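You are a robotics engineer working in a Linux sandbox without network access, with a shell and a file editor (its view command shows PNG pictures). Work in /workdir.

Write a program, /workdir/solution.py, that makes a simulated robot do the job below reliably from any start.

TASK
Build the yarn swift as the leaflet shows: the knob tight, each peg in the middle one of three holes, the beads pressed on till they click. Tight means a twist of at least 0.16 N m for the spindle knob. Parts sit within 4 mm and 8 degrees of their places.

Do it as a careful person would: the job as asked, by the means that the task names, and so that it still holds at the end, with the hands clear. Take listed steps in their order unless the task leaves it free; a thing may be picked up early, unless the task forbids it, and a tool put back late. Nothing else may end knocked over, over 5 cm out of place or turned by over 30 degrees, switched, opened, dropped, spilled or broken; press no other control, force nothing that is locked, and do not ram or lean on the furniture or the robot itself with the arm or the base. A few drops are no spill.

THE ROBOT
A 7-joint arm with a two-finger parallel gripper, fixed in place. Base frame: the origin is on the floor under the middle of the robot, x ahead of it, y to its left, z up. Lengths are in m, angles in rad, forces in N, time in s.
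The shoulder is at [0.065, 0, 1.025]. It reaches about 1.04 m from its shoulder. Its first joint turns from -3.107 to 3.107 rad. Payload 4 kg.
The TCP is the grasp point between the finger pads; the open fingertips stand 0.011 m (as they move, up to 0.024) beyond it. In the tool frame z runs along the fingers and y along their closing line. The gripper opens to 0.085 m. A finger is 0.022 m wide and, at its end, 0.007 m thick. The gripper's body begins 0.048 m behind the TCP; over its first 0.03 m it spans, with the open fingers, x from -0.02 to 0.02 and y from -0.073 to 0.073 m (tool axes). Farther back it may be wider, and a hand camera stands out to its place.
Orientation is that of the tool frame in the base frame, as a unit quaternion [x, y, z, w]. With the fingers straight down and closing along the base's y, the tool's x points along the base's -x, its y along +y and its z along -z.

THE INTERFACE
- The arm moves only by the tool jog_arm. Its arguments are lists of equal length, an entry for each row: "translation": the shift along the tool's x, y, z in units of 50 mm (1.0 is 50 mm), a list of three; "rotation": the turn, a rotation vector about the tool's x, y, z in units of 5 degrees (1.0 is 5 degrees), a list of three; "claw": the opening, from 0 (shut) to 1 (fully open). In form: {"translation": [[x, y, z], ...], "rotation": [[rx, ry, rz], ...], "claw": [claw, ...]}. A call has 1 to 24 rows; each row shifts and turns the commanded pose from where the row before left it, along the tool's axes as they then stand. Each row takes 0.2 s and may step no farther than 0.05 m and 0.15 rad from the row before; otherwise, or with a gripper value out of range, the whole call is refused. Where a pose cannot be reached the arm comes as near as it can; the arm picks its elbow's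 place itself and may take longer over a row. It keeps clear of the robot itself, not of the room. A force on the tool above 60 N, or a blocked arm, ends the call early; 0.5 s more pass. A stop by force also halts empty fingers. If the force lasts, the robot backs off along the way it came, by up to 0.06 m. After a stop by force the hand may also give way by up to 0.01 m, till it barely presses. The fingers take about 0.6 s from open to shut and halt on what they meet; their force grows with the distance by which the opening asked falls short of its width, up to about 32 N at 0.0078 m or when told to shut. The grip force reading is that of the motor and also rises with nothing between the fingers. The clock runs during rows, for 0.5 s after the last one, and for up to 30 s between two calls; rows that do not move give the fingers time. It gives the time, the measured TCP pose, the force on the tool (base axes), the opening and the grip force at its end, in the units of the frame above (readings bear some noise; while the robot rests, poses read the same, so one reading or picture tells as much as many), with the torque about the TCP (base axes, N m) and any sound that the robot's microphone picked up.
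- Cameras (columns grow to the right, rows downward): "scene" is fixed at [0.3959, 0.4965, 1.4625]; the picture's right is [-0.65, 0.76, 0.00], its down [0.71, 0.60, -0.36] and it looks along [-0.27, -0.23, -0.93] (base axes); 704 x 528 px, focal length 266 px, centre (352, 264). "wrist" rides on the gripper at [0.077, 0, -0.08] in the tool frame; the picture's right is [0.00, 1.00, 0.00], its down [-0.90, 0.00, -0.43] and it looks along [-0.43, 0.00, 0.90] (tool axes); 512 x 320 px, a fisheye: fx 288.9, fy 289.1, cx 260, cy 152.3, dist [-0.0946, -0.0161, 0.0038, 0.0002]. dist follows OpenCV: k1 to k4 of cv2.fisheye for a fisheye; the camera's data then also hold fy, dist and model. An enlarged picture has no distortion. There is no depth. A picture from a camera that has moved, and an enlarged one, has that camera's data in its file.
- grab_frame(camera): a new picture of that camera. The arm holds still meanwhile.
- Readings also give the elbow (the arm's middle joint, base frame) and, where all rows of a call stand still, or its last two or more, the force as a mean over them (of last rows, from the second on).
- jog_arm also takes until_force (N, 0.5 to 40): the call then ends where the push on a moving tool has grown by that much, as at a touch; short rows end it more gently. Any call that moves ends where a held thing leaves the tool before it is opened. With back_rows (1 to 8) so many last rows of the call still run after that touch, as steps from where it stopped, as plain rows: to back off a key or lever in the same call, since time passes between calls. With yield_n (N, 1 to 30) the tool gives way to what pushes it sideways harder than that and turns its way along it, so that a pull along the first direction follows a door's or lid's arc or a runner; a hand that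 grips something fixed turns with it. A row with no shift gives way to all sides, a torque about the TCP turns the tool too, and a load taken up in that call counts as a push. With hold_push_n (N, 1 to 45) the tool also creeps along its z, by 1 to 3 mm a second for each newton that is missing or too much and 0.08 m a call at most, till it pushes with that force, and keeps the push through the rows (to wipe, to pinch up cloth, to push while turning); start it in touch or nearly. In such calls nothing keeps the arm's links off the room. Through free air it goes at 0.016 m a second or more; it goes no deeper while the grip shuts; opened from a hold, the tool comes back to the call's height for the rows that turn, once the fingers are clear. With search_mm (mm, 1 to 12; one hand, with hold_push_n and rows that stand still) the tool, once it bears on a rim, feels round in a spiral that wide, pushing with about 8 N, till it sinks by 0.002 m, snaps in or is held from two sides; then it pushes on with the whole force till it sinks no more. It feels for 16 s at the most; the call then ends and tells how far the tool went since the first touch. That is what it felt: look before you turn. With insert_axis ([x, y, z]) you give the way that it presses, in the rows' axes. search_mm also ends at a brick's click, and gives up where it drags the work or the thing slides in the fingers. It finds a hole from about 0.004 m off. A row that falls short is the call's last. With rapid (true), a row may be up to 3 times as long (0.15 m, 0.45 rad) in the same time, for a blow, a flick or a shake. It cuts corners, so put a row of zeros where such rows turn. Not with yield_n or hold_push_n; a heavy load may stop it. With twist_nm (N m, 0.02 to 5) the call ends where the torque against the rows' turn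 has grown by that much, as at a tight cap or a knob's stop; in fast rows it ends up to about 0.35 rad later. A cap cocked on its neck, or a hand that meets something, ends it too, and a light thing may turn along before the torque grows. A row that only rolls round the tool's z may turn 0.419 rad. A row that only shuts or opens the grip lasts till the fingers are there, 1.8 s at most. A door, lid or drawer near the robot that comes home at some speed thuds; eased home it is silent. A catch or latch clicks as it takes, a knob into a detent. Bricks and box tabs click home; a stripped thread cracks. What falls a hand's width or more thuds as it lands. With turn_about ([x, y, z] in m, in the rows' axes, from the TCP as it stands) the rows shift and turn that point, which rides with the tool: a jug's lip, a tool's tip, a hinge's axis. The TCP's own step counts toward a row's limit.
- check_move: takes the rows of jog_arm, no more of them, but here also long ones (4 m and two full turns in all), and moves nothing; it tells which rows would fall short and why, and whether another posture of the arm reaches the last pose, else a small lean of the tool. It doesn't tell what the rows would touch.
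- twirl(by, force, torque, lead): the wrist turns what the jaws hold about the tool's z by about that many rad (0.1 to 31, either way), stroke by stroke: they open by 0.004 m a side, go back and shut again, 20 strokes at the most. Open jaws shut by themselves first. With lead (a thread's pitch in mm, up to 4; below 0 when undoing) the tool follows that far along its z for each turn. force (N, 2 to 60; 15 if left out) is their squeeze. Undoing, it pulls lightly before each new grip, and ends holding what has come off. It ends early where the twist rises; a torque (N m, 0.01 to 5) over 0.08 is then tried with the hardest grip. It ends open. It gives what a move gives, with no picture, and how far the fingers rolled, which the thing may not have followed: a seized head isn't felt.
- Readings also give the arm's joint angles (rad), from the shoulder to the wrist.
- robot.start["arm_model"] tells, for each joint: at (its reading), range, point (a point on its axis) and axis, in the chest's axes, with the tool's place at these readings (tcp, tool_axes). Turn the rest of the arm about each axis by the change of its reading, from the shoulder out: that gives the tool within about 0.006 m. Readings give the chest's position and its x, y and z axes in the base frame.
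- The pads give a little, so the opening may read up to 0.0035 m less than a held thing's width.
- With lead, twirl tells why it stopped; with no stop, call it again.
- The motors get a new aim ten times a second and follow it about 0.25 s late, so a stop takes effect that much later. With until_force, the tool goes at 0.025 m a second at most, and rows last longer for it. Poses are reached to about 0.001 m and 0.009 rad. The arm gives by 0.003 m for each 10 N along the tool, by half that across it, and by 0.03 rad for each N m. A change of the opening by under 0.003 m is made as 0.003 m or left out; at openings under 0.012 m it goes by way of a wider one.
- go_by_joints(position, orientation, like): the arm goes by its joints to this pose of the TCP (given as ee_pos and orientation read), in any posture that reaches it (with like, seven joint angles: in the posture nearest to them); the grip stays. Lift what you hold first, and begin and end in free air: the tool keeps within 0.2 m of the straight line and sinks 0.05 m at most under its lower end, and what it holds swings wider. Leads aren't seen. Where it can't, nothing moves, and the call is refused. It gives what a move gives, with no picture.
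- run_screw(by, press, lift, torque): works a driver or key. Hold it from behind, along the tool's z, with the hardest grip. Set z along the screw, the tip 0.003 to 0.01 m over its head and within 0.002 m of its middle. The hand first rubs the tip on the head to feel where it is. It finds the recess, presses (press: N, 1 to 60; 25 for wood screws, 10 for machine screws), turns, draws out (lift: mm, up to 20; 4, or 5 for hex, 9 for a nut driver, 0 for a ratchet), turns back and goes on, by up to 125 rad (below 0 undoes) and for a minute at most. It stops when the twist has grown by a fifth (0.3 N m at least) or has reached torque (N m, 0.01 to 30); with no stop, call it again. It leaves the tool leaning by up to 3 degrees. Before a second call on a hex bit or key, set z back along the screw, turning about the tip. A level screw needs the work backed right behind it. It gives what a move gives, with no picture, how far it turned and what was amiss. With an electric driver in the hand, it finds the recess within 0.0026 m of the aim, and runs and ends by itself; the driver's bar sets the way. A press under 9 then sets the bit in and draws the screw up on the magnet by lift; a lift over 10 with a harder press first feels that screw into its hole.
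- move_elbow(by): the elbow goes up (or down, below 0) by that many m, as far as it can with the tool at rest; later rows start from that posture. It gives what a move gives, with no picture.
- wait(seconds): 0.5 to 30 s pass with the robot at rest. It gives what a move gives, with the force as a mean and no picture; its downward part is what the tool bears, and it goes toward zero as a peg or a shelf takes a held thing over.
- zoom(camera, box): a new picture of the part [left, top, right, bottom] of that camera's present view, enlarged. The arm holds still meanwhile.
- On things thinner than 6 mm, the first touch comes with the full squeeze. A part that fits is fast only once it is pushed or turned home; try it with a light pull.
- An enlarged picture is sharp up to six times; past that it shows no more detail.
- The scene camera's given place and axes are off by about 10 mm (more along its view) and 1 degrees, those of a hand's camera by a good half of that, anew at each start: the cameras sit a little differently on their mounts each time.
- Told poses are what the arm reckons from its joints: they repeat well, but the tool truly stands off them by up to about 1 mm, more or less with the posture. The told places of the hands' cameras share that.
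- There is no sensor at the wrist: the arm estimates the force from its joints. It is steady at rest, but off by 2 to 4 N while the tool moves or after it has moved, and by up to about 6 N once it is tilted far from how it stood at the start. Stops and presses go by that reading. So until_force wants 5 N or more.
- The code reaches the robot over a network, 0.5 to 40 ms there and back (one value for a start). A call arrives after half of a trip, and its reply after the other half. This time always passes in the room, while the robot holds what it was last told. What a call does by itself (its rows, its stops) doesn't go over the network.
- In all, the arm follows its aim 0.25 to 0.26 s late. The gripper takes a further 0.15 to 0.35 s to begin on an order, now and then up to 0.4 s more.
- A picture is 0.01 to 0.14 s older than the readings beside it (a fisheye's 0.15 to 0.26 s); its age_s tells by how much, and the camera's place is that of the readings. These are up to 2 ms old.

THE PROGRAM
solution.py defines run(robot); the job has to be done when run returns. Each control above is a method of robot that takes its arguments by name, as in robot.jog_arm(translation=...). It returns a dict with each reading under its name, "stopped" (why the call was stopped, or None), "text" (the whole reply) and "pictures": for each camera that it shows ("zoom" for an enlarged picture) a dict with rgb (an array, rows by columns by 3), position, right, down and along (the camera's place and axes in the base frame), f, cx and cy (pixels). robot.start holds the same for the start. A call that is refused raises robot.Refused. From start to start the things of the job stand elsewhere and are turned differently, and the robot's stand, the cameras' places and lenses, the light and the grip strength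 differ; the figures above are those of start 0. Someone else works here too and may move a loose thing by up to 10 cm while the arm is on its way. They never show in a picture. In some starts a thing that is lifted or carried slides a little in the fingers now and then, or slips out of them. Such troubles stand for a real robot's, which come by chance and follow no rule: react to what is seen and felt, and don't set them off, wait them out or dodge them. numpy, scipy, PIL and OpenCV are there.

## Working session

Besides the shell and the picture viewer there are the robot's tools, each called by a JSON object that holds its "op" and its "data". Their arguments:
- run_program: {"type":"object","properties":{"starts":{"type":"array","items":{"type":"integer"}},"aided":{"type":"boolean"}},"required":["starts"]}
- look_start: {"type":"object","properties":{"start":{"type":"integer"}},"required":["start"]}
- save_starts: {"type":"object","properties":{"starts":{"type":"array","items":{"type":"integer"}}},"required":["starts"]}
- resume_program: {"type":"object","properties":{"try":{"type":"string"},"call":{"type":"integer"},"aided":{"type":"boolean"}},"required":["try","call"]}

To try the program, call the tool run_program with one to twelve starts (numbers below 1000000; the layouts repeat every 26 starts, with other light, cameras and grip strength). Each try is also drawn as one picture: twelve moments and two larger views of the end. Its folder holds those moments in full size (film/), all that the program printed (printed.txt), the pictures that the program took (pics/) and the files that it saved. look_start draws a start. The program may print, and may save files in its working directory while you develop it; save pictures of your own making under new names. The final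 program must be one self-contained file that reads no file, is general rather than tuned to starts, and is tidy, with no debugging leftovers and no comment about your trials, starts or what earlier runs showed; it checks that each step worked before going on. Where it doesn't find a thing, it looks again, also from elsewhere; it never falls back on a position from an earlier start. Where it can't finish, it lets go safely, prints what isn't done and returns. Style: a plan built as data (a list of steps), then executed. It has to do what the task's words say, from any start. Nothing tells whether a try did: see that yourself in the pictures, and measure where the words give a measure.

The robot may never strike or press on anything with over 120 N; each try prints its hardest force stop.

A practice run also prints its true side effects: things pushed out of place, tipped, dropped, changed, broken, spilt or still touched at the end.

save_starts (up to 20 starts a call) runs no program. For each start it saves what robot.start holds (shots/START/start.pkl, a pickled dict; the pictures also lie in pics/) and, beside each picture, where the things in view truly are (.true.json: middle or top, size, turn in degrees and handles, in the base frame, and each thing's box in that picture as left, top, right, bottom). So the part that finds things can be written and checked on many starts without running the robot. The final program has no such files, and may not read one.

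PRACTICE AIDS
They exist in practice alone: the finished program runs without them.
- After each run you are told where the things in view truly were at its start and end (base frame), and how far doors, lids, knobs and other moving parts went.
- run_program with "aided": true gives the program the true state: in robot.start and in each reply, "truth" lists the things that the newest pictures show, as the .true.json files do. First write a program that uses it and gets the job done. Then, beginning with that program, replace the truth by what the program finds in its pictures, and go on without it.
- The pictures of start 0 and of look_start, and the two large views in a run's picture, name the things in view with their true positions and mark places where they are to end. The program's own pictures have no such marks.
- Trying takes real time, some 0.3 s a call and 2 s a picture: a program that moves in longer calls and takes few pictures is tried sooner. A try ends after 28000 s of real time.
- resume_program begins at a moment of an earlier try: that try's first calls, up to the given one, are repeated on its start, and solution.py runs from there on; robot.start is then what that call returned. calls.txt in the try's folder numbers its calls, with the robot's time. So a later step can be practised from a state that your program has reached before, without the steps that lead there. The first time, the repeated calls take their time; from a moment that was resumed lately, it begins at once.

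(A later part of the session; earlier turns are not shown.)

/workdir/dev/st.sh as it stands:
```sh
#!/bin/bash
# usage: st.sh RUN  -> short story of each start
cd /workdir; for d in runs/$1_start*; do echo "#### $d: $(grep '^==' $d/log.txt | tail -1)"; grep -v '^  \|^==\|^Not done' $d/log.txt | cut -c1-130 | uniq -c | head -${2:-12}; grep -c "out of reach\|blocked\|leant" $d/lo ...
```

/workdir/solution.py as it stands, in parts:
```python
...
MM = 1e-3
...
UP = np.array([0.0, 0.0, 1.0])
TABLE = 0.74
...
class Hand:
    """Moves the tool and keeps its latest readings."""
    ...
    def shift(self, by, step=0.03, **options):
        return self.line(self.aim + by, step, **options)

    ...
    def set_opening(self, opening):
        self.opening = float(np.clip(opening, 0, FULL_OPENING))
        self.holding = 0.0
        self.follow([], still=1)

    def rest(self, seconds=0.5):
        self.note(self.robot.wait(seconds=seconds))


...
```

```bash
cd /workdir && sed -n 330,640p dev/p6.py
```

```text
            self.move_swift(match.pose @ arms.inverse())
        return match.quality > 0.35

    def watch_arms(self):
        """Waits till the arms, if any are on, stand still. Gives the angle by which they had turned."""
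        first = self.cross.yaw
        for _ in range(10 * any(arm.fitted for arm in self.scene.of(PALE_ARM))):
            last = self.cross.yaw
            if not self.measure_arms(self.eye.wide()):
                self.find_swift()
                return np.pi
            if abs(wrap(self.cross.yaw - last)) < 0.3 * DEG:
                break
        return abs(wrap(self.cross.yaw - first))

    def find_swift(self):
        """Looks from higher up for where the base has gone and how the arms have turned."""
        base = self.scene.of(BASE)[0]
        for by in np.array([0, 40, -40]) * DEG:
            self.travel(within_reach(self.eye.tool_for(base.pose.p, bearing(base.pose.p) + by, 20 * DEG, 0.42)))
            view = self.eye.look(base.pose.p, 0.2)
            match = view.match(BASE, base.pose, 0.11, self.in_hand())
            if match.quality > 0.35:
                self.move_swift(Pose(match.pose.p - self.cross.p))
                base.pose = match.pose
                if not any(arm.fitted for arm in self.scene.of(PALE_ARM)) or self.measure_arms(view):
                    return
        raise Lost("the swift is nowhere to be seen")

    def turn_cross(self, angle):
        """Takes the cross by an end and turns it."""
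        hand, goal = self.hand, self.cross.yaw + angle
        arms = self.scene.of(PALE_ARM) + self.scene.of(DARK_ARM)
        hand.opening = CROSS.width * MM + FINGER_PLAY
        for _ in range(3):
            self.travel(plan_turn(self.cross, wrap(goal - self.cross.yaw), self.scene.solids(*arms)) + 0.06 * UP)
            if self.watch_arms() < 2 * DEG:
                break
        angle = wrap(goal - self.cross.yaw)
        self.pinch(CROSS, plan_turn(self.cross, angle, self.scene.solids(*arms)), 0.06 * UP)
        turns = np.linspace(0, angle, 2 + int(abs(angle) / (1.5 * DEG)))[1:]
        hand.follow([about(self.cross.p, by) @ hand.aim for by in turns], still=3)
        self.move_swift(about(self.cross.p, angle))
        self.release(CROSS, TABLE)
        self.watch_arms()

    # Fitting

    def carrier(self, step):
        """The thing that takes this step's part, and where the part first meets it, in that thing's frame."""
        if step.end is None:
            return self.scene.of(BASE)[0], BASE.size[2] * MM * UP
        if step.kind is not PEG:
            return self.pegs[step.end], PEG.size[2] * MM * UP
        arm = self.scene.of((PALE_ARM, DARK_ARM)[step.end % 2])[0]
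        holes = [np.array([way * PEG_RADIUS, 0, arm.kind.size[2] * MM]) for way in (-1, 1)]
        return arm, max(holes, key=lambda hole: arm.pose.R @ hole @ heading(self.cross.yaw + step.end * np.pi / 2))

    def place(self, step):
        """The part's pose when it is home."""
        carrier, mouth = self.carrier(step)
        return upright(carrier.pose.out(mouth) - step.depth * MM * UP, self.cross.yaw + (step.kind is DARK_ARM) * np.pi / 2)

    def seat(self, step, hold):
        """The cost of getting the part home in this hold, and its pose there, turned to suit."""
        place, carrier = self.place(step), self.carrier(step)[0]
        beside = [thing for thing in self.scene.things if thing is carrier or thing.fitted and
                  (thing.kind.period == np.pi or norm(flat(thing.pose.p - place.p)) < 0.02)]
        return plan_seat(step.kind, hold, place, step.depth * MM + 0.004, self.scene.solids(*beside), step.end is not None)

    def fetch(self, step):
        if not any(base.fitted or norm(base.pose.p - self.planned.p) < 0.015 for base in self.scene.of(BASE)):
            self.make_room(step)
        if self.scene.held and (self.scene.held.kind is not step.kind or self.seat(step, self.hold)[1] is None):
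            self.put_aside()
        if self.scene.held:
            return
        astray = wrap(self.planned.yaw - self.cross.yaw, np.pi / 2)
        if self.crossed() and abs(astray) > 15 * DEG and not self.tried:
            self.tried.append(self.hand.pose.R)
            self.turn_cross(astray)
        thing, costs = self.find(step.kind), {}

        def use(hold):
            if hold.p.tobytes() not in costs:
                costs[hold.p.tobytes()] = min(self.seat(step, hold)[0], 100)
            return costs[hold.p.tobytes()]

        if step.kind is KNOB and not plan_pick(thing, KNOB.leans, self.obstacles(thing)):
            self.take(thing, ANY_LEAN)
            self.put_aside()
        self.take(thing, step.kind.leans, use)

    def measure_hold(self, view):
        """Finds how the part sits in the fingers, where it may have slid or tipped."""
        kind, part = self.scene.held.kind, self.part
        give = (5, 2, 3, 1, 1 if kind in (BEAD, KNOB) else 5, 8 if kind is KNOB else 2 * (kind.period > 0))
        best = view.match(kind, part, 0.006, give=give, axes=part.R)
        pinch = Pose(self.hand.pose.out([0, 0, fingertip(self.hand.width) - 0.006]), part.R)
        for tip, drop in ((0, 0), (0, 6), (12, 0), (-12, 0), (25, 0), (-25, 0)):
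            if best.quality > 0.6:
                break
            start = pinch @ Pose(-drop * MM * UP, turn([0, tip * DEG, 0])) @ pinch.inverse() @ part
            match = view.match(kind, start, 0.014, give=give, axes=part.R)
            best = match if match.quality > best.quality + 0.08 else best
        if best.quality < 0.35:
            self.put_aside()
            raise Trouble(f"the {kind.name} doesn't sit well in the fingers")
        self.hold = self.hand.pose.inverse() @ best.pose

    def measure_carrier(self, view, carrier):
        """Finds exactly where a fitted thing is, and with it the rest."""
        hiding = self.scene.solids(carrier) + self.in_hand()
        turns = carrier.kind.period > 0
        give = (3, 3, 0, 1, 1, 0) if carrier.kind is PEG else (5, 5, 0, 0, 0, 4 * turns)
        match = view.match(carrier.kind, carrier.pose, 0.012, hiding, give=give)
        if match.quality < 0.4:
            self.find_swift()
            raise Trouble("the swift isn't where it was")
        if carrier.kind is BASE:
            self.move_swift(Pose(match.pose.p - self.cross.p))
        elif turns:
            self.move_swift(match.pose @ carrier.pose.inverse())
        carrier.pose = match.pose

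    def stand_by(self, step):
        """Holds the part beside its place, where the camera sees both. Gives the part's pose when it is home."""
        kind, seat = step.kind, self.seat(step, self.hold)[1]
        if seat is None:
            raise Trouble(f"the {kind.name}'s place is out of reach")
        mouth = seat.p + step.depth * MM * UP + 0.008 * heading(np.arange(8) * np.pi / 4)
        aside = 0.03 + kind.size[1] / 2 * MM
        stands = []
        for rank, way in enumerate([-seat.R[:, 0], seat.R[:, 1], -seat.R[:, 1], seat.R[:, 0]]):
            part = seat + ((step.depth + 20) * MM * UP + aside * way)
            tool = part @ self.hold.inverse()
            shown = self.eye.foresee(tool).shows(mouth, others=Thing(kind, part).solids()).mean()
            clearance = room(self.scene.solids(), [tool], self.balls())[0]
            stands.append((0.1 * rank - 2 * shown + 200 * overreach(tool) + 200 * max(0, 0.012 - clearance), tool))
        self.travel(min(stands, key=lambda stand: stand[0])[1])
        return seat

    def aim(self, step):
        """Sees the held part and its place in one picture, and sets the part just over it. Gives its seat."""
        kind = step.kind
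        for _ in range(3):
            yaw = self.stand_by(step).yaw - self.cross.yaw
            if step.end is None and kind is not DARK_ARM or self.watch_arms() < 3 * DEG:
                break
        carrier, mouth = self.carrier(step)
        ends = [self.part.p, self.part.out(kind.size[2] * MM * UP)]
        view = self.eye.look([carrier.pose.out(mouth), *ends], 0.07 if step.end is None else 0.04)
        self.measure_hold(view)
        if kind is DARK_ARM:
            self.measure_carrier(view, self.scene.of(PALE_ARM)[0])
        self.measure_carrier(view, carrier)
        seat = upright(self.place(step).p, self.cross.yaw + yaw)
        over = (seat + (step.depth + 4) * MM * UP) @ self.hold.inverse()
        self.hand.line(over + 0.008 * UP, 0.012)
        self.hand.settle(over, self.hold.p)
        return seat

    def back_out(self, step, seat, why):
        """Lifts the held part off its place again and gives up this attempt."""
        self.hand.shift(max(0.0, seat.p[2] + (step.depth + 12) * MM - self.part.p[2]) * UP, 0.004)
        raise Trouble(f"the {step.kind.name} {why}")

    def insert(self, step, seat, beyond=0.001, home=0.004):
        """Lowers the part till it is within home of its seat, feeling round where it bears on a rim."""
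        hand, gap = self.hand, self.lower(seat, beyond)
        for push, width in SEARCHES[:4 if step.end is None else 2]:
            if gap > home:
                hand.follow([], still=4, hold_push_n=push, search_mm=width, insert_axis=(-UP @ hand.pose.R).tolist())
                hand.aim = hand.pose
                gap = self.lower(seat, beyond)
        if gap > home:
            self.back_out(step, seat, "doesn't go on")
        if step.end is not None:
            self.measure_arms(self.eye.wide())
            if norm(flat(self.place(step).p - self.part.p)) > 0.005:
                self.back_out(step, seat, "has gone past its place")

    def ease_off(self, unloaded):
        for _ in range(12):
            if self.hand.force[2] < unloaded + 3:
                break
            self.hand.shift(np.clip((self.hand.force[2] - unloaded) * 0.3, 1.5, 5) * MM * UP, 0.002, still=1)

    def rest_on(self, step, seat):
        self.insert(step, seat)

    def push_in(self, step, seat):
        unloaded = self.hand.force[2]
        self.insert(step, seat, beyond=0.007, home=0.002)
        self.ease_off(unloaded)

    def click_on(self, step, seat):
        hand, unloaded = self.hand, self.hand.force[2]
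        hand.heard = ""
        self.insert(step, seat, beyond=0.003, home=0.003)
        while not hand.heard and hand.force[2] < unloaded + HARDEST_PRESS and self.part.p[2] > seat.p[2] - 0.02:
            if not hand.shift(-1.5 * MM * UP, still=2):
                break
        self.ease_off(unloaded)
        if not hand.heard:
            self.back_out(step, seat, "doesn't click")

    def twirl(self, by, torque):
        """Turns the knob; gives the angle and whether the twist has reached torque."""
        hand = self.hand
        hand.holding = 0.0
        hand.note(self.robot.twirl(by=by, force=15, torque=torque, lead=float(np.sign(by))))
        hand.aim = hand.pose
        return abs(hand.reply.get("fingers rolled", 0.0)), "rose to the torque" in (hand.reply["stopped"] or "")

    def screw_on(self, step, seat):
        self.insert(step, seat, home=0.0095)
        rolled = 0.0
        for _ in range(8):
            angle, tight = self.twirl(20, KNOB_TWIST)
            rolled += angle
            if tight and rolled > KNOB_TURNS * 2 * np.pi:
                return
            if tight:
                rolled -= self.twirl(-rolled - np.pi, 2 * KNOB_TWIST)[0]
        raise Lost("the knob doesn't get tight")

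    def fit(self, step):
        self.fetch(step)
        seat = self.aim(step)
        step.finish(self, step, seat)
        seat = upright(self.place(step).p, seat.yaw)
        thing = self.let_go(seat, seat.p[2] + step.depth * MM)
        thing.fitted = self.scene.of(BASE)[0].fitted = True
        self.check(thing)
        if step.kind is PEG:
            self.pegs[step.end] = thing

    def check(self, thing):
        """Sees that a part which was just let go sits in its place, if need be from other sides."""
        kind = thing.kind
        self.watch_arms()
        for by in np.array([0, 50, -50]) * DEG:
            if by:
                self.travel(within_reach(self.eye.tool_for(thing.top, bearing(thing.top) + by, 25 * DEG, 0.24)))
                self.watch_arms()
            view = self.eye.look([thing.pose.p, thing.top], min(0.1, kind.size[0] / 2 * MM + 0.02))
            match = view.match(kind, thing.pose, 0.005, self.scene.solids(thing), give=(3, 3, 5, 1, 1, 8 * (kind.period > 0)),
                               yaws=np.array([0, 12, -12] if kind is KNOB else [0]) * DEG)
            if match.quality > 0.35 and abs(match.pose.p[2] - thing.pose.p[2]) < 0.007:
                return
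        self.scene.forget(thing)
        raise Trouble(f"the {kind.name} isn't in its place")

    def withdraw(self, step=None):
        """Puts down what the fingers hold and takes the hand up and away from the work."""
        if self.scene.held and self.hand.holding:
            self.put_aside()
        self.scene.held = None
        away = at_height(SHOULDER + 0.42 * heading(self.table_bearing), TABLE + 0.32)
        self.travel(Pose(away, attitude(self.table_bearing, 10 * DEG)))


def solids_of(things):
    return [solid for thing in things for solid in thing.solids()]


def fitting(title, kind, depth, finish, end=None):
    return Step(title, Builder.fit, kind, depth, end, finish)


PLAN = [
    Step("find the table", Builder.find_table),
    Step("calibrate the hand camera", Builder.calibrate),
    Step("find the parts", Builder.find_parts),
    Step("make room round the base", Builder.make_room),
    fitting("ball bearing on the spindle", BEARING, 66, Builder.rest_on),
    fitting("thrust washer on the bearing", WASHER, 55, Builder.rest_on),
    fitting("pale arm, notch up", PALE_ARM, 46, Builder.rest_on),
    fitting("dark arm across it, notch down", DARK_ARM, 46, Builder.rest_on),
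    fitting("brass collar on the arms", COLLAR, 24, Builder.rest_on),
    fitting("knob, screwed tight", KNOB, 11.5, Builder.screw_on),
    *[fitting(f"peg {end + 1} in its middle hole", PEG, 16.5, Builder.push_in, end) for end in range(4)],
    *[fitting(f"disc {end + 1} over its peg", DISC, 84.5, Builder.rest_on, end) for end in range(4)],
    *[fitting(f"bead {end + 1}, clicked on", BEAD, 9, Builder.click_on, end) for end in range(4)],
    Step("hand clear", Builder.withdraw),
]


def run(robot):
    builder = Builder(robot)
    for number, step in enumerate(PLAN):
        try:
            builder.carry_out(step)
        except (Trouble, robot.Refused) as trouble:
            print(f"Stopped at '{step.title}': {trouble}.")
            print("Not done: " + "; ".join(later.title for later in PLAN[number:-1]) + ".")
            try:
                builder.withdraw()
            except (Trouble, robot.Refused):
                builder.hand.set_opening(builder.hand.width + FINGER_PLAY)
            return
    print("The yarn swift is built.")
```

```bash
cd /workdir && dev/st.sh 028 30; grep -n "^==" runs/028_start5/log.txt; ls runs/028_start5 | head -30
```

```text
#### runs/028_start0: == calibrate the hand camera  t=0
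      1 Stopped at 'calibrate the hand camera': row 1 steps farther than a row can; nothing moved.
   reach-or-block lines: 2
#### runs/028_start1: == disc 1 over its peg  t=884
      1 calibrate the hand camera: the hand doesn't get to its place; trying again
      1 Stopped at 'disc 1 over its peg': the swift is nowhere to be seen.
   reach-or-block lines: 15
#### runs/028_start5: == disc 1 over its peg  t=930
      1 disc 1 over its peg: the swift isn't where it was; trying again
      1 Stopped at 'disc 1 over its peg': the swift is nowhere to be seen.
   reach-or-block lines: 0
#### runs/028_start6: == peg 4 in its middle hole  t=863
      1 calibrate the hand camera: the hand doesn't get to its place; trying again
      1 peg 4 in its middle hole: the fingers missed the yarn peg; trying again
      1 peg 4 in its middle hole: the yarn peg isn't where it was; trying again
      1 peg 4 in its middle hole: the fingers couldn't get at the yarn peg; trying again
      1 peg 4 in its middle hole: the fingers missed the yarn peg; trying again
      1 peg 4 in its middle hole: the yarn peg isn't where it was; trying again
      1 peg 4 in its middle hole: the fingers missed the yarn peg; trying again
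      1 peg 4 in its middle hole: the yarn peg isn't where it was; trying again
      1 Stopped at 'peg 4 in its middle hole': the fingers missed the yarn peg.
   reach-or-block lines: 15
2:== find the table  t=0
3:== calibrate the hand camera  t=0
174:== find the parts  t=117
299:== make room round the base  t=203
391:== ball bearing on the spindle  t=332
416:== thrust washer on the bearing  t=376
440:== pale arm, notch up  t=414
468:== dark arm across it, notch down  t=454
498:== brass collar on the arms  t=497
526:== knob, screwed tight  t=534
556:== peg 1 in its middle hole  t=757
591:== peg 2 in its middle hole  t=800
624:== peg 3 in its middle hole  t=842
658:== peg 4 in its middle hole  t=886
695:== disc 1 over its peg  t=930
calls.txt
film
film.png
log.txt
pics
printed.txt
solution.py
things_find_parts.pkl
things_make_room.pkl
v001.jpg
v001.pkl
v002.jpg
v002.pkl
v003.jpg
v003.pkl
v004.jpg
v004.pkl
v005.jpg
v005.pkl
v006.jpg
v006.pkl
v007.jpg
v007.pkl
v008.jpg
v008.pkl
v009.jpg
v009.pkl
v010.jpg
v010.pkl
v011.jpg
```

```bash
cd /workdir && cat dev/e10.py; cat dev/lib.py dev/sub.py dev/mont.py; ls start0 start0/pics
```

```text
def run(robot):
    Hand.note = _n
    h = Hand(robot); h.opening = 0.0
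    def show(tag):
        T = robot.grab_frame(camera='scene')['truth']
        print(tag, 't%.1f' % h.reply['time_s'], 'F', h.force, 'M', h.reply['moment'], h.heard)
        print('    ', ' | '.join('%s %s y%.0f t%.1f' % (t['name'][-4:], np.round(np.array(t['centre'])*1000).astype(int), t['yaw'], t['tilt']) for t in T if t['name'] in ('yarn peg','dark arm','swift base')))
    show('held')
    h.set_opening(.025); show('open')
    for k in range(4):
        h.rest(.5); show('rest')
    h.shift(.06*UP, .008); show('up')
import sys, pickle, numpy as np
sys.path.insert(0, '/workdir/dev')
from mont import mont
def load(*parts):
    g = {'__name__': 'sol'}
    import types; m = types.ModuleType('sol'); sys.modules['sol'] = m
    exec(compile('\n'.join(open(f'/workdir/dev/{p}.py').read() for p in parts), 'sol', 'exec'), m.__dict__)
    return m
np.set_printoptions(precision=2, suppress=True, linewidth=170)
def survey(S, s):
    d = pickle.load(open(f'/workdir/data/s{s}.pkl', 'rb')); views = []; truth = []
    for v in d['views']:
        balls = np.vstack([S.finger_balls(v['width']), S.BODY_BALLS[:4]]); balls[:, :3] = S.Pose(v['p'], v['R']).out(balls[:, :3])
        views.append(S.View(v['pic'], S.told_pose(v['pic']), balls))
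        for t in v['truth']:
            if not any(u['name'] == t['name'] and np.linalg.norm(np.subtract(u['centre'], t['centre'])) < .005 for u in truth): truth.append(t)
    return d, views, truth
def recorded(S, f):
    import cv2
    d = pickle.load(open(f, 'rb')); pic = dict(d['picture'], rgb=cv2.imdecode(d['png'], 1))
    v = S.View(pic, S.Pose(*d['camera']), d['fingers'])
    for c in d['calls']:
        c['pose'] = S.Pose(*c['pose']); c['out'] = S.Pose(*c['out']); c['others'] = [S.Solid(S.Pose(*p), h, r) for p, h, r in c['others']]
    return v, d['calls']
def overlay(S, v, kind, pose, others=(), k=1, im=None):
    import cv2
    im = cv2.resize(v.rgb, None, fx=k, fy=k, interpolation=cv2.INTER_CUBIC) if im is None else im
    P, _ = v.outline(kind, pose, others)
    for u in (v.pixels(pose.out(P)) if len(P) else []): cv2.circle(im, tuple(np.round((u + .5) * k - .5).astype(int).tolist()), 1, (255, 0, 255), -1)
    return im
def sub(f, a, b):
    s = open('/workdir/dev/' + f).read(); assert s.count(a) == 1, (f, a, s.count(a)); open('/workdir/dev/' + f, 'w').write(s.replace(a, b))
import sys
from PIL import Image
def mont(files, out, cols=3, size=None):
    ims=[Image.open(f).convert('RGB') if isinstance(f,str) else Image.fromarray(f) for f in files]
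    if size: ims=[im.resize((size,int(im.height*size/im.width)),Image.LANCZOS) for im in ims]
    w=max(i.width for i in ims); h=max(i.height for i in ims)
    W=Image.new('RGB',(w*cols,h*((len(ims)+cols-1)//cols)))
    for k,im in enumerate(ims): W.paste(im,((k%cols)*w,(k//cols)*h))
    W.save(out)
if __name__=='__main__':
    mont(sys.argv[4:], sys.argv[1], int(sys.argv[2]), int(sys.argv[3]) or None)
start0:
pics

start0/pics:
000_scene.json
000_scene.png
000_wrist.json
000_wrist.png
```

```bash
cd /workdir && sed -n '556,800p' runs/028_start5/log.txt | sed 's/ el \[.*q \[[^]]*\]//' | cut -c1-170
```

```text
== peg 1 in its middle hole  t=757
   t761.4 [604.6 107.2 215.8] F [ 0.8 -0.9  0.7] w84.8  
   t762.4 [604.8 107.1 216.1] F [ 0.9 -0.8  0.8] w84.8  
   t764.0 [604.8 107.2 216. ] F [ 0.9 -0.7  0.8] w25.6  
   t765.1 [623.9 108.1 148.4] F [-0.7 -0.4  2.8] w25.6  
   t766.2 [623.2 107.9 148.5] F [-0.4 -0.3  2.5] w25.6  
   v89 yarn peg q0.87 n104 at [626.32 108.82   4.48] d [-0.32  0.14 -0.52] rot [0. 0. 0.]
   t768.0 [623.8 107.9 130.1] F [-0.3  0.   2.1] w25.6  
   t770.8 [624.1 108.2  88.2] F [ 0.  -1.2  2.3] w25.6  
   t771.9 [624.1 108.2  88.3] F [ 0.  -1.2  2.3] w25.6  
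   t773.1 [623.  107.4  88.1] F [ 0.7 -1.2  1.5] w25.6  
   t774.2 [623.  107.4  88.2] F [ 0.6 -1.2  1.5] w14.1  
   t775.9 [623.2 107.2 121.8] F [-0.3 -1.3 -1.6] w14.1  
   t781.5 [614.  469.6 208.5] F [-0.2 -1.6  0.6] w13.6  
   t782.4 [614.2 468.8 186.7] F [-1.4 -1.1  1.2] w13.6  
   t783.5 [614.2 469.  187.2] F [-1.3 -1.   0.6] w13.6  
   v90 cross q0.95 n278 at [475.69 518.76  62.  ] d [-0.1  -0.07  0.  ] rot [0.  0.  0.1]
   t784.6 [614.2 468.9 187.2] F [-1.3 -1.1  0.6] w13.6  
   v91 yarn peg q0.80 n94 at [614.05 472.74 101.3 ] d [-0.27 -0.26 -2.72] rot [ 0.2  -0.14 -0.  ]
   v91 pale arm q0.95 n192 at [475.76 518.25  62.  ] d [ 0.07 -0.52  0.  ] rot [ 0.    0.   -0.02]
   t786.2 [616.8 506.6 181.2] F [-0.6 -1.8  1.1] w13.6  
   t787.5 [616.4 505.1 174.9] F [-0.3  0.   2.1] w13.6  
   t788.7 [615.5 506.4 174.1] F [ 0.2 -0.9  1.6] w13.6  
   t791.4 [616.2 506.6 148.3] F [ 0.2 -1.4  4.7] w13.6  
   t792.4 [616.1 506.5 148.2] F [ 0.6 -1.5  4.9] w13.6  
   v92 cross q0.77 n222 at [476.04 518.64  62.  ] d [0.28 0.4  0.  ] rot [0.   0.   0.54]
   t793.5 [615.8 507.2 148.6] F [ 0.2 -1.9  3.8] w13.6  
   t794.6 [615.7 507.1 148.4] F [ 0.1 -1.9  2.6] w24.8  
   t796.8 [617.2 507.4 208.6] F [ 0.3 -1.2  0. ] w24.3  
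   t797.8 [617.5 507.7 208.9] F [ 0.4 -1.4 -0.3] w24.3  
   v93 cross q0.89 n294 at [474.53 518.32  62.  ] d [-1.5  -0.33  0.  ] rot [ 0.    0.   -0.91]
   t798.9 [617.5 507.7 209.1] F [ 0.4 -1.3 -0.3] w24.3  
   v94 cross q0.87 n293 at [474.46 518.35  62.  ] d [-0.07  0.03  0.  ] rot [ 0.  0. -0.]
   t800.1 [617.5 507.7 209. ] F [ 0.4 -1.3 -0.2] w24.3  
   v95 yarn peg q0.86 n104 at [614.71 506.72  66.74] d [ 0.6  -1.66 -0.76] rot [-0.42  0.16  0.  ]
== peg 2 in its middle hole  t=800
   t803.8 [614.3 155.2 216.4] F [ 0.6 -0.7  1.3] w85.1  
   t804.9 [614.7 155.3 215.8] F [ 0.8 -0.8  1.7] w85.1  
   t806.6 [614.7 155.4 215.9] F [ 0.8 -0.8  1.7] w24.8  
   t807.8 [635.5 156.1 148.6] F [-0.7 -1.7  1. ] w24.8  
   t808.8 [636.  155.9 148.4] F [-0.9 -1.6  0.9] w24.8  
   v96 yarn peg q0.82 n104 at [639.44 157.22   5.23] d [-0.15  0.26  0.23] rot [0. 0. 0.]
   t810.7 [635.8 156.5 129.6] F [-0.2 -0.9  1.9] w24.8  
   t813.4 [635.3 157.   87.7] F [ 0.5 -1.   2.7] w24.8  
   t814.6 [636.4 155.6  88.2] F [ 0.  -0.8  1.8] w24.8  
   t815.7 [636.3 156.   88.7] F [ 0.2 -1.2  0.8] w14.1  
   t817.4 [636.6 156.3 122.5] F [ 0.6 -1.2 -1.2] w14.1  
   t822.8 [523.  550.7 217.3] F [ 0.3 -0.9 -0.1] w14.1  
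   t824.8 [470.1 619.2 186.6] F [ 0.8 -1.7  2.5] w14.1  
   t825.8 [470.  619.2 186.6] F [ 0.8 -1.7  2.4] w14.1  
   v97 cross q0.87 n172 at [474.14 518.25  62.  ] d [-0.32 -0.09  0.  ] rot [0.   0.   0.16]
   t827.0 [470.  619.2 186.6] F [ 0.8 -1.7  2.4] w14.1  
   v98 yarn peg q0.74 n93 at [471.79 623.71 103.17] d [0.39 1.24 0.25] rot [ 0.74 -0.17  0.  ]
   v98 dark arm q0.90 n139 at [475.59 517.86  62.  ] d [ 1.46 -0.39  0.  ] rot [0.  0.  0.5]
   t828.7 [481.4 653.4 178.4] F [-0.5 -2.1  0.5] w14.1  
   t830.0 [482.6 654.  171.8] F [-0.1 -1.3  0.7] w14.1  
   t832.9 [482.7 654.4 145.8] F [ 0.1 -2.2  6.3] w14.1  
   t834.0 [482.7 654.4 145.7] F [ 0.2 -2.   5.8] w14.1  
   v99 cross q0.76 n103 at [475.34 517.79  62.  ] d [-0.26 -0.07  0.  ] rot [ 0.    0.   -0.29]
   t835.0 [482.7 654.2 145.9] F [ 0.3 -0.7  4.6] w14.1  
   t836.0 [482.8 654.3 146. ] F [ 0.2 -1.4  4.1] w14.1  
   t836.9 [482.4 654.2 146.6] F [ 0.3 -1.4  2.8] w14.1  
   t838.0 [482.4 653.9 146.6] F [ 0.2 -1.5  0.9] w24.3  
   t840.2 [480.6 653.7 206.7] F [ 0.8 -2.6  0. ] w24.3  
   t841.2 [480.9 653.4 206.4] F [ 0.9 -2.6  0.1] w24.3  
   v100 cross q0.84 n164 at [474.34 517.8   62.  ] d [-1.    0.01  0.  ] rot [ 0.    0.   -0.04]
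   t842.3 [481.  653.4 206.5] F [ 0.9 -2.6  0.1] w24.3  
   v101 yarn peg q0.81 n104 at [484.11 656.92  69.08] d [ 0.63 -0.58  1.58] rot [-0.5   0.24  0.  ]
== peg 3 in its middle hole  t=842
   t848.0 [652.7  93.3 217.2] F [ 0.7 -1.6  0.3] w84.8  
   t849.0 [652.8  93.6 216.9] F [ 0.7 -1.4  0.1] w84.8  
   t850.9 [652.8  93.6 216.9] F [ 0.7 -1.4  0.1] w25.3  
   t852.1 [671.7  94.5 147.7] F [-0.2 -2.1  2. ] w25.3  
   t853.1 [671.9  94.6 148.5] F [-0.3 -2.1  2.1] w25.3  
   v102 yarn peg q0.75 n104 at [675.08  95.94   4.86] d [ 0.1   0.28 -0.14] rot [0. 0. 0.]
   t855.0 [672.   95.6 129.9] F [ 0.  -1.4  2.5] w25.3  
   t857.8 [671.8  94.8  87.5] F [-0.6 -0.7  2.1] w25.3  
   t858.7 [671.7  94.8  87.6] F [-0.6 -0.7  2.4] w14.1  
   t860.4 [672.3  95.1 122. ] F [-1.5 -1.5 -0.9] w14.1  
   t865.8 [402.5 450.2 216.4] F [ 0.1 -2.3  0.6] w14.1  
   t867.8 [330.2 485.4 184.8] F [ 0.  -0.8  2.6] w14.1  
   t868.8 [330.6 485.5 185.6] F [ 0.  -0.7  2.8] w14.1  
   v103 cross q0.93 n270 at [475.39 518.03  62.  ] d [1.05 0.23 0.  ] rot [ 0.    0.   -0.17]
   t870.0 [330.6 485.4 185.5] F [ 0.1 -0.9  2.8] w14.1  
   v104 yarn peg q0.77 n94 at [330.46 488.13 101.21] d [-0.39 -0.68 -1.68] rot [ 0.28 -0.05 -0.  ]
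   v104 pale arm q0.99 n182 at [475.62 517.41  62.  ] d [ 0.23 -0.62  0.  ] rot [ 0.    0.   -0.13]
   t871.5 [334.4 524.2 178.1] F [-0.2 -2.1  0.7] w14.1  
   t872.9 [336.1 525.  173.4] F [-0.7 -1.5  1.5] w14.1  
   t875.8 [335.6 525.8 145.6] F [-2.6 -1.3  5.6] w14.1  
   t876.9 [335.6 525.9 145.5] F [-2.5 -1.2  5.5] w14.1  
   v105 cross q0.55 n218 at [473.26 518.2   62.  ] d [-2.36  0.79  0.  ] rot [ 0.    0.   -0.91]
   t877.9 [335.7 525.  145.8] F [-2.6 -0.9  5. ] w14.1  
   t878.9 [336.4 525.  147.2] F [-2.6 -1.   2.7] w14.1  
   t880.0 [336.3 525.  147. ] F [-1.4 -0.9  1.6] w24.3  
   t882.1 [334.8 524.6 208. ] F [-0.9 -1.1 -0.1] w24.3  
   t883.2 [335.1 524.5 208.3] F [-0.8 -1.  -0.1] w24.3  
   v106 cross q0.11 n304 at [474.39 514.52  62.  ] d [ 1.13 -3.68  0.  ] rot [ 0.    0.   -1.72]
   v106 cross q0.85 n273 at [474.89 518.59  62.  ] d [1.64 0.39 0.  ] rot [0.   0.   9.92]
   t884.6 [335.1 524.5 208.2] F [-0.9 -1.  -0.1] w24.3  
   v107 cross q0.84 n274 at [474.85 518.58  62.  ] d [-0.04 -0.02  0.  ] rot [ 0.    0.   -0.02]
   t885.7 [335.  524.5 208.2] F [-0.9 -1.   0. ] w24.3  
   v108 yarn peg q0.69 n104 at [335.45 505.29  66.6 ] d [ 0.08 -1.24 -0.9 ] rot [ 0.07  0.05 -0.  ]
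== peg 4 in its middle hole  t=886
   t890.2 [665.4 142.5 217.9] F [0.1 0.1 1.1] w85.1  
   t891.2 [665.5 143.1 217.7] F [-0.1 -0.3  1.3] w85.1  
   t892.9 [665.6 143.1 217.4] F [ 0.  -0.2  1.7] w24.8  
   t894.1 [684.7 142.6 148.5] F [-1.7 -1.   2.7] w24.8  
   t895.1 [684.3 142.9 148.7] F [-1.2 -1.   2.8] w24.8  
   v109 yarn peg q0.76 n104 at [687.67 143.94   4.84] d [-0.26 -0.05 -0.16] rot [0. 0. 0.]
   t897.0 [684.6 143.3 130. ] F [ 0.8 -0.9  2.3] w24.8  
   t899.7 [684.5 142.9  89. ] F [ 0.3 -1.6  3.1] w24.8  
   t900.9 [684.5 143.   88.9] F [ 0.4 -1.5  3.1] w14.1  
   t902.6 [684.2 142.9 122.3] F [ 0.1 -0.9 -0.3] w14.1  
   t908.0 [446.5 375.6 197.7] F [-0.3 -0.7  2.5] w14.1  
   t908.7 [446.8 375.9 187.6] F [-0.5 -0.6  1.7] w14.1  
   t909.8 [446.9 375.8 187.4] F [-0.5 -0.6  1.6] w14.1  
   v110 cross q0.93 n277 at [476.02 518.94  62.  ] d [1.17 0.37 0.  ] rot [ 0.    0.   -0.32]
   t911.0 [446.9 375.8 187.5] F [-0.5 -0.6  1.7] w14.1  
   v111 cross q0.93 n277 at [476.   518.92  62.  ] d [-0.02 -0.03  0.  ] rot [ 0.  0. -0.]
   t912.1 [446.9 375.8 187.5] F [-0.6 -0.7  1.7] w14.1  
   v112 yarn peg q0.79 n97 at [450.1  376.21 102.16] d [ 0.09  0.23 -1.43] rot [ 0.07 -0.33  0.  ]
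   v112 dark arm q0.97 n194 at [475.7  518.46  62.  ] d [-0.3  -0.45  0.  ] rot [ 0.    0.   -0.04]
   t913.7 [484.1 378.6 180.6] F [-1.7 -0.7  0.7] w14.1  
   t915.0 [484.3 378.6 173.3] F [-1.3 -0.9  1.9] w14.1  
   t916.2 [483.2 378.8 173.3] F [-0.9 -1.   1.8] w14.1  
   t917.3 [483.9 378.7 173.2] F [-1.4 -0.6  1.4] w14.1  
   t920.3 [484.2 378.6 147. ] F [-0.5 -1.3  6. ] w14.1  
   t921.3 [484.2 378.6 146.9] F [-0.6 -1.2  6.1] w14.1  
   v113 cross q0.72 n221 at [476.47 518.49  62.  ] d [0.77 0.02 0.  ] rot [0.   0.   0.71]
   t922.4 [484.1 378.6 147.3] F [-0.6 -0.8  4.6] w14.1  
   t923.3 [483.9 378.8 148.6] F [-0.5 -0.9  2.8] w14.1  
   t924.4 [483.9 378.7 148.6] F [-0.4 -1.1  2.2] w24.3  
   t926.6 [483.2 378.9 207.9] F [-0.2 -0.6  0.1] w24.3  
   t927.6 [483.2 378.9 207.9] F [-0.3 -0.5  0.1] w24.3  
   v114 cross q0.85 n293 at [476.52 518.46  62.01] d [ 0.05 -0.03  0.  ] rot [0.   0.   2.23]
   t928.7 [483.2 378.9 208. ] F [-0.3 -0.6  0. ] w24.3  
   v115 cross q0.86 n293 at [476.48 518.44  62.02] d [-0.04 -0.02  0.  ] rot [0.   0.   0.01]
   t929.9 [483.2 378.9 207.9] F [-0.2 -0.7  0.1] w24.3  
   v116 yarn peg q0.88 n104 at [494.56 378.89  67.68] d [-0.22 -0.93  0.19] rot [ 0.02 -0.18  0.  ]
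== disc 1 over its peg  t=930
   t932.2 [343.5 473.3 208.2] F [ 0.2 -2.2  1.7] w84.8  
   t933.6 [238.8 509.2 208.3] F [-1.1 -1.9  0.2] w84.8  
   t934.9 [132.2 523.7 208.6] F [ 0.3 -2.   2.1] w84.8  
   t937.1 [132.2 523.4 208.4] F [-0.5 -2.9  0.4] w84.8  
   t938.5 [ 27.  516.1 209.6] F [ 0.6 -0.8  0.9] w84.8  
   t939.5 [ 27.9 516.5 209.6] F [ 0.6 -0.7  1. ] w84.8  
   t940.7 [ 27.9 516.5 209.7] F [ 0.7 -0.7  0.9] w84.8  
   v117 yarn rest disc q1.00 n80 at [194.7  741.55   0.85] d [-1.3  -2.45  0.85] rot [0. 0. 0.]
   t942.2 [ 27.9 516.5 209.7] F [ 0.7 -0.8  0.9] w58.9  
   t943.7 [ 30.2 561.6 110.4] F [ 1.3 -1.6  0.9] w58.9  
   t944.5 [ 31.2 572.4  85.9] F [ 0.7 -1.2  0.9] w58.9  
   t945.5 [ 31.2 572.2  85.8] F [ 0.8 -0.9  1. ] w58.9  
   v118 yarn rest disc q1.00 n80 at [ 31.86 576.83   1.08] d [-0.01 -0.13  1.08] rot [0. 0. 0.]
   t947.4 [ 31.6 572.6  66.6] F [-1.  -1.1  2.7] w58.9  
   t950.1 [ 30.9 573.1  25.4] F [-1.2 -1.9  2.8] w58.9  
   t951.2 [ 31.8 572.9  25.1] F [-1.7 -1.5  2.5] w58.9  
   t952.9 [ 31.8 572.9  25.2] F [-1.7 -1.6  2.5] w48.0  
   t954.6 [ 31.4 572.4  59.1] F [-1.1 -1.4 -0.7] w48.0  
   t956.0 [ 31.  571.4 115.3] F [-0.3 -2.1 -0.7] w48.0  
   t957.3 [ 31.2 571.5 171. ] F [-0.6 -1.5  0.3] w48.0  
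   t958.7 [ 31.6 571.6 213.4] F [-0.2 -2.6 -0.1] w48.0  
   t960.0 [122.4 598.2 212.7] F [-2.  -1.9  1.2] w48.0  
   t961.4 [220.8 610.9 212.5] F [-1.8 -2.1  2. ] w48.0  
   t962.7 [324.1 606.5 212.6] F [-0.8 -1.1  1.1] w48.0  
   t964.0 [428.5 584.6 212.5] F [-0.6 -1.9  1.4] w48.0  
   t966.0 [558.5 530.3 211.9] F [-0.4 -1.4  2. ] w48.0  
   t967.0 [558.5 530.3 212. ] F [-0.4 -1.5  2. ] w48.0  
   v119 cross q0.92 n126 at [475.81 518.44  62.07] d [-0.67 -0.01  0.  ] rot [0.   0.   0.12]
   t968.1 [558.5 530.3 211.9] F [-0.4 -1.4  2. ] w48.0  
   v120 yarn rest disc q0.88 n77 at [562.45 531.09 186.63] d [ 0.22  0.21 -0.07] rot [-0.02  1.05  0.  ]
   v120 yarn peg q0.37 n104 at [610.11 533.87  67.55] d [-3.75 -3.08  0.06] rot [-0.9   1.41 -0.  ]
   t970.5 [463.9 508.9 316.4] F [-1.  -1.6  0.3] w48.0  
   t971.5 [464.2 509.1 316.8] F [-1.4 -1.7  0.9] w48.0  
   v121 base q0.18 n233 at [391.35 444.72   0.21] d [-84.46 -73.72   0.  ] rot [ 0.  0. -0.]
   t973.8 [471.9 503.  316.1] F [-0.3 -1.6  1.7] w48.0  
   t974.9 [472.3 502.8 316.2] F [-0.6 -1.5  1.1] w48.0  
   v122 base q0.35 n236 at [475.26 518.06   0.21] d [-0.55 -0.38  0.  ] rot [ 0.  0. -0.]
   v122 cross q0.63 n308 at [475.7  517.52  62.21] d [ 0.44 -0.54  0.  ] rot [0.   0.   0.13]
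disc 1 over its peg: the swift isn't where it was; trying again
   t978.5 [553.9 528.4 212.3] F [-2.  -1.4  2.1] w48.0  
   t979.5 [553.9 528.  212.7] F [-1.8 -1.3  1.7] w48.0  
   v123 cross q0.65 n126 at [476.35 518.51  62.63] d [0.66 0.99 0.  ] rot [ 0.    0.   -0.21]
   t980.7 [553.8 528.  212.6] F [-1.9 -1.3  1.7] w48.0  
   v124 yarn rest disc q0.92 n78 at [558.2  528.85 187.45] d [0.02 0.04 0.06] rot [ 0.33 -0.08 -0.  ]
   v124 yarn peg q0.50 n104 at [612.83 535.51  67.37] d [ 4.02 -0.58  0.02] rot [-0.42  0.68 -0.  ]
   t982.4 [609.4 535.6 201.7] F [-1.5 -0.4  0.6] w48.0  
   t983.8 [609.1 536.  195. ] F [-0.6 -0.7  2.1] w48.0  
   t984.9 [610.1 535.6 194.8] F [-1.3 -0.3  1.7] w48.0  
   t990.2 [609.2 535.5 134.7] F [-0.8 -1.2  2.3] w48.0  
   t993.2 [609.  534.9 106.8] F [-0.3 -0.4  4.9] w48.0  
   t994.2 [608.8 534.8 106.3] F [ 0.3 -0.2  4.2] w48.0  
   v125 cross q0.35 n55 at [479.62 517.86  63.87] d [ 3.27 -0.64  0.  ] rot [0.   0.   0.07]
   v125 cross q0.35 n55 at [479.62 517.86  63.87] d [ 3.27 -0.64  0.  ] rot [0.   0.   0.07]
   t995.7 [608.4 534.9 105.5] F [-0.8 -0.7  2.9] w58.9  
   t998.9 [606.3 534.3 205.7] F [-0.7 -0.9  0.6] w58.9  
   t999.9 [606.6 534.  205.5] F [-0.8 -0.8  0.8] w58.9  
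   v126 cross q0.54 n94 at [480.22 519.2   63.87] d [3.87 0.69 0.  ] rot [ 0.    0.   -0.31]
   t1001.0 [606.6 534.  205.5] F [-0.7 -0.8  0.8] w58.9  
   v127 cross q0.20 n92 at [477.71 521.14  67.53] d [-2.52  1.94  0.  ] rot [ 0.    0.   -1.15]
   v127 cross q0.20 n92 at [477.71 521.14  67.53] d [-2.52  1.94  0.  ] rot [ 0.    0.   -1.15]
   t1003.5 [467.1 509.9 322.7] F [ 0.5 -1.4  0.3] w58.9  
   t1004.5 [467.5 510.3 322.5] F [ 0.5 -1.7  0.7] w58.9  
   v128 base q0.00 n0 at [480.22 519.2    5.53] d [0. 0. 0.] rot [0. 0. 0.]
   t1006.7 [478.2 503.7 321.9] F [-0.2 -1.5  0.9] w58.9  
   t1007.7 [478.  503.8 322. ] F [-0.4 -1.8  1.2] w58.9  
   v129 base q0.00 n0 at [480.22 519.2    5.53] d [0. 0. 0.] rot [0. 0. 0.]
   t1011.0 [465.1 519.9 321.8] F [-0.6 -1.3  0.9] w58.9  
   t1012.0 [464.7 520.2 321.3] F [-0.4 -1.5  1.2] w58.9  
   v130 base q0.00 n0 at [480.22 519.2    5.53] d [0. 0. 0.] rot [0. 0. 0.]
Stopped at 'disc 1 over its peg': the swift is nowhere to be seen.
Not done: disc 1 over its peg; disc 2 over its peg; disc 3 over its peg; disc 4 over its peg; bead 1, clicked on; bead 2, clicked on; bead 3, clicked on; bead 4, clicked 
   t1014.4 [361.9 291.1 321.2] F [-1.  -0.5  1.9] w58.9  
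```

```bash
cd /workdir && cat runs/029_start1/printed.txt | cut -c1-260; sed -n '560,575p' runs/028_start1/calls.txt | cut -c1-200; grep -n "^== peg 4" -A40 runs/028_start1/log.txt | sed 's/ el \[.*q \[[^]]*\]//' | cut -c1-150 | tail -24
```

```text
held t877.3 F [-2.2 -0.7  3.5] M [-0.16, -0.19, -0.19] 
     base [510 490 794] y-48 t0.0 |  arm [510 490 813] y-85 t2.0 |  peg [650 498 858] y174 t1.0 |  peg [497 628 862] y-130 t2.0 |  peg [371 478 858] y-131 t1.0 |  peg [524 350 854] y140 t0.0
open t878.3 F [-2.1  0.1 -0.1] M [-0.26, -0.25, -0.16] 
     base [510 490 794] y-48 t0.0 |  arm [509 490 813] y-84 t0.0 |  peg [649 506 858] y170 t2.0 |  peg [495 629 857] y-129 t2.0 |  peg [374 469 858] y-128 t7.0 |  peg [524 351 858] y142 t1.0
rest t879.3 F [-2.1  0.1 -0.1] M [-0.26, -0.23, -0.17] 
     base [510 489 794] y-48 t0.0 |  arm [510 490 813] y-67 t0.0 |  peg [638 545 858] y166 t1.0 |  peg [456 620 858] y-112 t1.0 |  peg [380 438 859] y-112 t3.0 |  peg [564 361 858] y160 t1.0
rest t880.4 F [-2.1  0.1 -0.1] M [-0.27, -0.28, -0.14] 
     base [510 489 794] y-48 t0.0 |  arm [510 489 813] y-71 t0.0 |  peg [680 524 866] y129 t45.0 |  peg [462 621 858] y-115 t3.0 |  peg [379 445 857] y-117 t4.0 |  peg [554 356 858] y155 t4.0
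rest t881.5 F [-2.1  0.1 -0.1] M [-0.23, -0.3, -0.13] thud
     base [510 489 794] y-48 t0.0 |  arm [510 489 813] y-71 t0.0 |  peg [725 465 747] y46 t90.0 |  peg [464 621 857] y-116 t0.0 |  peg [376 447 857] y-115 t0.0 |  peg [556 357 857] y156 t0.0
rest t882.5 F [-2.1  0.1 -0.1] M [-0.26, -0.26, -0.13] thud
     base [510 489 794] y-48 t0.0 |  arm [510 489 813] y-71 t0.0 |  peg [725 465 747] y46 t90.0 |  peg [464 621 857] y-116 t0.0 |  peg [376 447 857] y-115 t0.0 |  peg [556 357 857] y156 t0.0
up t884.7 F [-2.7  0.8  0.3] M [-0.39, -0.51, -0.09] thud
     base [510 489 794] y-48 t0.0 |  arm [510 489 813] y-71 t0.0 |  peg [725 465 747] y46 t90.0 |  peg [464 621 857] y-116 t0.0 |  peg [376 447 857] y-115 t0.0 |  peg [556 357 857] y156 t0.0
560 868.1 s grab_frame
561 869.2 s wait
562 869.2 s grab_frame
563 870.4 s wait
564 870.4 s zoom
565 872.0 s jog_arm
566 873.3 s jog_arm
567 876.2 s jog_arm
568 877.2 s wait
569 877.3 s grab_frame
570 878.3 s jog_arm
571 880.4 s jog_arm
572 881.5 s wait
573 881.5 s grab_frame
574 882.9 s wait
575 882.9 s grab_frame
707-   v118 yarn peg q0.75 n97 at [480.19 348.42 101.98] d [-0.12  0.28 -1.51] rot [ 0.22 -0.37  0.  ]
708-   v118 dark arm q0.98 n191 at [509.98 490.78  62.  ] d [-0.38 -0.53  0.  ] rot [0.   0.   0.08]
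709-   t872.0 [519.3 350.4 180.2] F [-3.7 -0.2 -0.5] w13.4  
710-   t873.3 [520.2 350.8 173.7] F [-2.5 -0.5  0.6] w13.4  
711-   t876.2 [520.7 350.4 146.7] F [-1.9 -0.7  3.8] w13.4  
712-   t877.2 [520.3 350.5 146.6] F [-2.3 -0.7  3.5] w13.4  
713-   v119 cross q0.55 n213 at [510.59 488.79  62.  ] d [ 0.61 -1.98  0.  ] rot [0.   0.   0.71]
714-   t878.3 [520.1 350.4 145.2] F [-2.1  0.1 -0.1] w25.6  
715-   t880.4 [519.7 349.8 208.2] F [-1.7 -0.2 -0.4] w25.6  
716-   t881.5 [519.8 349.8 208.2] F [-1.9 -0.4 -0.4] w25.6  {'heard': 'thud'}
717-   v120 cross q0.10 n284 at [511.75 484.99  62.  ] d [ 1.17 -3.8   0.  ] rot [0.   0.   2.31]
718-   v120 cross q0.66 n297 at [510.49 490.1   62.  ] d [-0.1  1.3  0. ] rot [ 0.    0.   13.46]
719-   t882.9 [519.7 349.8 208.2] F [-1.8 -0.3 -0.4] w25.6  
720-   v121 cross q0.66 n297 at [510.43 490.06  62.  ] d [-0.07 -0.03  0.  ] rot [ 0.  0. -0.]
721-   t884.0 [519.8 349.8 208.2] F [-1.8 -0.3 -0.4] w25.6  
722-   v122 yarn peg q0.93 n72 at [556.2  357.87  66.5 ] d [-0.52 -0.04 -1.  ] rot [ 0.19  0.09 -0.  ]
723-== disc 1 over its peg  t=884
724-   t886.7 [354.2 501.3 210.7] F [-1.8 -0.1  0.8] w85.1  
725-   t888.0 [251.4 550.4 211.4] F [-2.1 -0.6  0. ] w85.1  
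726-   t889.4 [141.6 579.3 213.5] F [-2.7 -1.4 -0.2] w85.1  
727-   t890.5 [ 55.8 585.9 213.7] F [-3.3  0.7  0.1] w85.1  
728-   t891.5 [ 56. 586. 214.] F [-3.1  0.5  0.2] w85.1  
729-   t892.9 [ 56.1 586.  213.9] F [-3.1  0.6  0.2] w59.2  
730-   t894.2 [ 54.4 625.8 110.6] F [-2.8  0.1 -0.6] w59.2  
```

```bash
cd /workdir && cat > dev/e11.py <<'EOF'
def run(robot):
    Hand.note = _n
    h = Hand(robot); h.opening = 0.0
    def show(tag):
        T = robot.grab_frame(camera='scene')['truth']
        print(tag, 't%.1f' % h.reply['time_s'], 'z%.1f' % ((h.pose.p[2]-TABLE)/MM), 'F', h.force, h.heard, ' | '.join('%s %s y%.0f t%.0f' % (t['name'][-3:], np.round(np.array(t['centre'])*1000).astype(int), t['yaw'], t['tilt']) for t in T if t['name'] in ('yarn peg','dark arm')))
    show('held')
    for k in range(6):
        h.shift(.001*UP, still=2); show('raise')
    h.set_opening(.025); show('open')
    for k in range(3):
        h.rest(.5); show('rest')
    h.shift(.06*UP, .008); show('up')
EOF
cat dev/p[1-6].py dev/dbg.py dev/e11.py > solution.py
```

```text
(no output)
```

{"op": "resume_program", "data": {"try": "028_start1", "call": 569, "aided": true}}

```text
start 1: the program ran to its end; ended at 891 s after 23 calls; force stops 0; side effects: none; picture: runs/030_start1/film.png
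truly, at the start (base frame, m): swift base middle [0.504, 0.515, 0.794], turned -47.0 degrees; ball bearing middle [0.67, 0.431, 0.745], turned -62.0 degrees; thrust washer middle [0.796, 0.108, 0.744], turned -116.0 degrees; brass collar middle [0.71, 0.258, 0.746], turned -153.0 degrees; pale arm middle [0.411, 0.383, 0.751], turned -50.0 degrees; dark arm middle [0.308, 0.359, 0.751], turned -41.0 degrees; yarn peg middle [0.547, 0.106, 0.795], turned 157.0 degrees; yarn rest disc middle [0.055, 0.641, 0.745], turned -79.0 degrees; yarn peg middle [0.566, 0.152, 0.795], turned 157.0 degrees; yarn rest disc middle [0.372, 0.676, 0.745], turned -34.0 degrees; yarn peg middle [0.593, 0.087, 0.795], turned 157.0 degrees; yarn rest disc middle [0.265, 0.845, 0.745], turned -80.0 degrees; yarn peg middle [0.612, 0.133, 0.795], turned 157.0 degrees; yarn rest disc middle [0.43, 0.627, 0.745], turned -44.0 degrees; spindle knob middle [0.619, 0.352, 0.749], turned 80.0 degrees; peg bead middle [0.356, 0.564, 0.75], turned -90.0 degrees
truly, at the end (base frame, m): swift base middle [0.51, 0.49, 0.794], turned -48.0 degrees; brass collar middle [0.51, 0.49, 0.83], turned -119.0 degrees; pale arm middle [0.51, 0.49, 0.813], turned -176.0 degrees; dark arm middle [0.51, 0.49, 0.813], turned -85.0 degrees; yarn peg middle [0.65, 0.499, 0.857], turned 173.0 degrees; yarn rest disc middle [0.055, 0.641, 0.745], turned -79.0 degrees; yarn peg middle [0.498, 0.629, 0.857], turned -130.0 degrees; yarn rest disc middle [0.372, 0.676, 0.745], turned -34.0 degrees; yarn peg middle [0.371, 0.48, 0.857], turned -131.0 degrees; yarn rest disc middle [0.265, 0.845, 0.745], turned -80.0 degrees; yarn peg middle [0.523, 0.35, 0.857], turned 140.0 degrees; yarn rest disc middle [0.43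, 0.627, 0.745], turned -44.0 degrees; spindle knob middle [0.51, 0.49, 0.846], turned 106.0 degrees; peg bead middle [0.356, 0.564, 0.75], turned -90.0 degrees; peg bead middle [0.239, 0.572, 0.75], turned -4.0 degrees; peg bead middle [0.306, 0.594, 0.75], turned -146.0 degrees
held t877.3 z146.8 F [-2.2 -0.7  3.5]  arm [510 490 813] y-85 t2 | peg [650 498 858] y174 t1 | peg [497 628 862] y-130 t2 | peg [371 478 858] y-131 t1 | peg [524 350 854] y140 t0
raise t878.5 z146.9 F [-2.  -0.5  3. ]  arm [510 490 813] y-85 t2 | peg [650 498 858] y173 t1 | peg [498 628 862] y-130 t2 | peg [371 479 858] y-131 t1 | peg [523 350 854] y140 t0
raise t879.6 z147.4 F [-2.3  0.1  1.8]  arm [510 490 813] y-85 t2 | peg [650 498 858] y173 t1 | peg [498 628 862] y-130 t2 | peg [371 479 858] y-131 t1 | peg [523 350 854] y140 t0
raise t880.8 z148.5 F [-2.3 -0.3  0.7]  arm [510 490 813] y-85 t1 | peg [650 499 857] y173 t0 | peg [498 628 860] y-130 t1 | peg [371 480 858] y-131 t0 | peg [523 350 855] y140 t0
raise t882.0 z148.8 F [-2.3 -0.4  0.7]  arm [510 490 813] y-85 t1 | peg [650 499 857] y173 t0 | peg [498 629 860] y-130 t1 | peg [371 480 858] y-131 t0 | peg [523 350 856] y140 t0
raise t883.2 z150.0 F [-1.9 -0.1  1.2]  arm [510 490 813] y-85 t0 | peg [650 499 857] y173 t0 | peg [498 629 858] y-130 t0 | peg [371 480 858] y-131 t0 | peg [523 350 857] y140 t0
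raise t884.3 z151.0 F [-2.7  0.6  0.4]  arm [510 490 813] y-85 t0 | peg [650 499 857] y173 t0 | peg [498 629 857] y-130 t0 | peg [371 480 857] y-131 t0 | peg [523 350 858] y140 t0
open t885.3 z151.1 F [-2.7  0.6  0.5]  arm [510 490 813] y-85 t0 | peg [650 499 857] y173 t0 | peg [498 629 857] y-130 t0 | peg [371 480 857] y-131 t0 | peg [523 350 857] y140 t0
rest t886.4 z151.1 F [-2.7  0.6  0.5]  arm [510 490 813] y-85 t0 | peg [650 499 857] y173 t0 | peg [498 629 857] y-130 t0 | peg [371 480 857] y-131 t0 | peg [523 350 857] y140 t0
rest t887.4 z151.1 F [-2.7  0.6  0.5]  arm [510 490 813] y-85 t0 | peg [650 499 857] y173 t0 | peg [498 629 857] y-130 t0 | peg [371 480 857] y-131 t0 | peg [523 350 857] y140 t0
rest t888.5 z151.1 F [-2.7  0.6  0.5]  arm [510 490 813] y-85 t0 | peg [650 499 857] y173 t0 | peg [498 629 857] y-130 t0 | peg [371 480 857] y-131 t0 | peg [523 350 857] y140 t0
up t890.7 z211.4 F [-2.5  1.   0.5]  arm [510 490 813] y-85 t0 | peg [650 499 857] y173 t0 | peg [498 629 857] y-130 t0 | peg [371 480 857] y-131 t0 | peg [523 350 857] y140 t0
```

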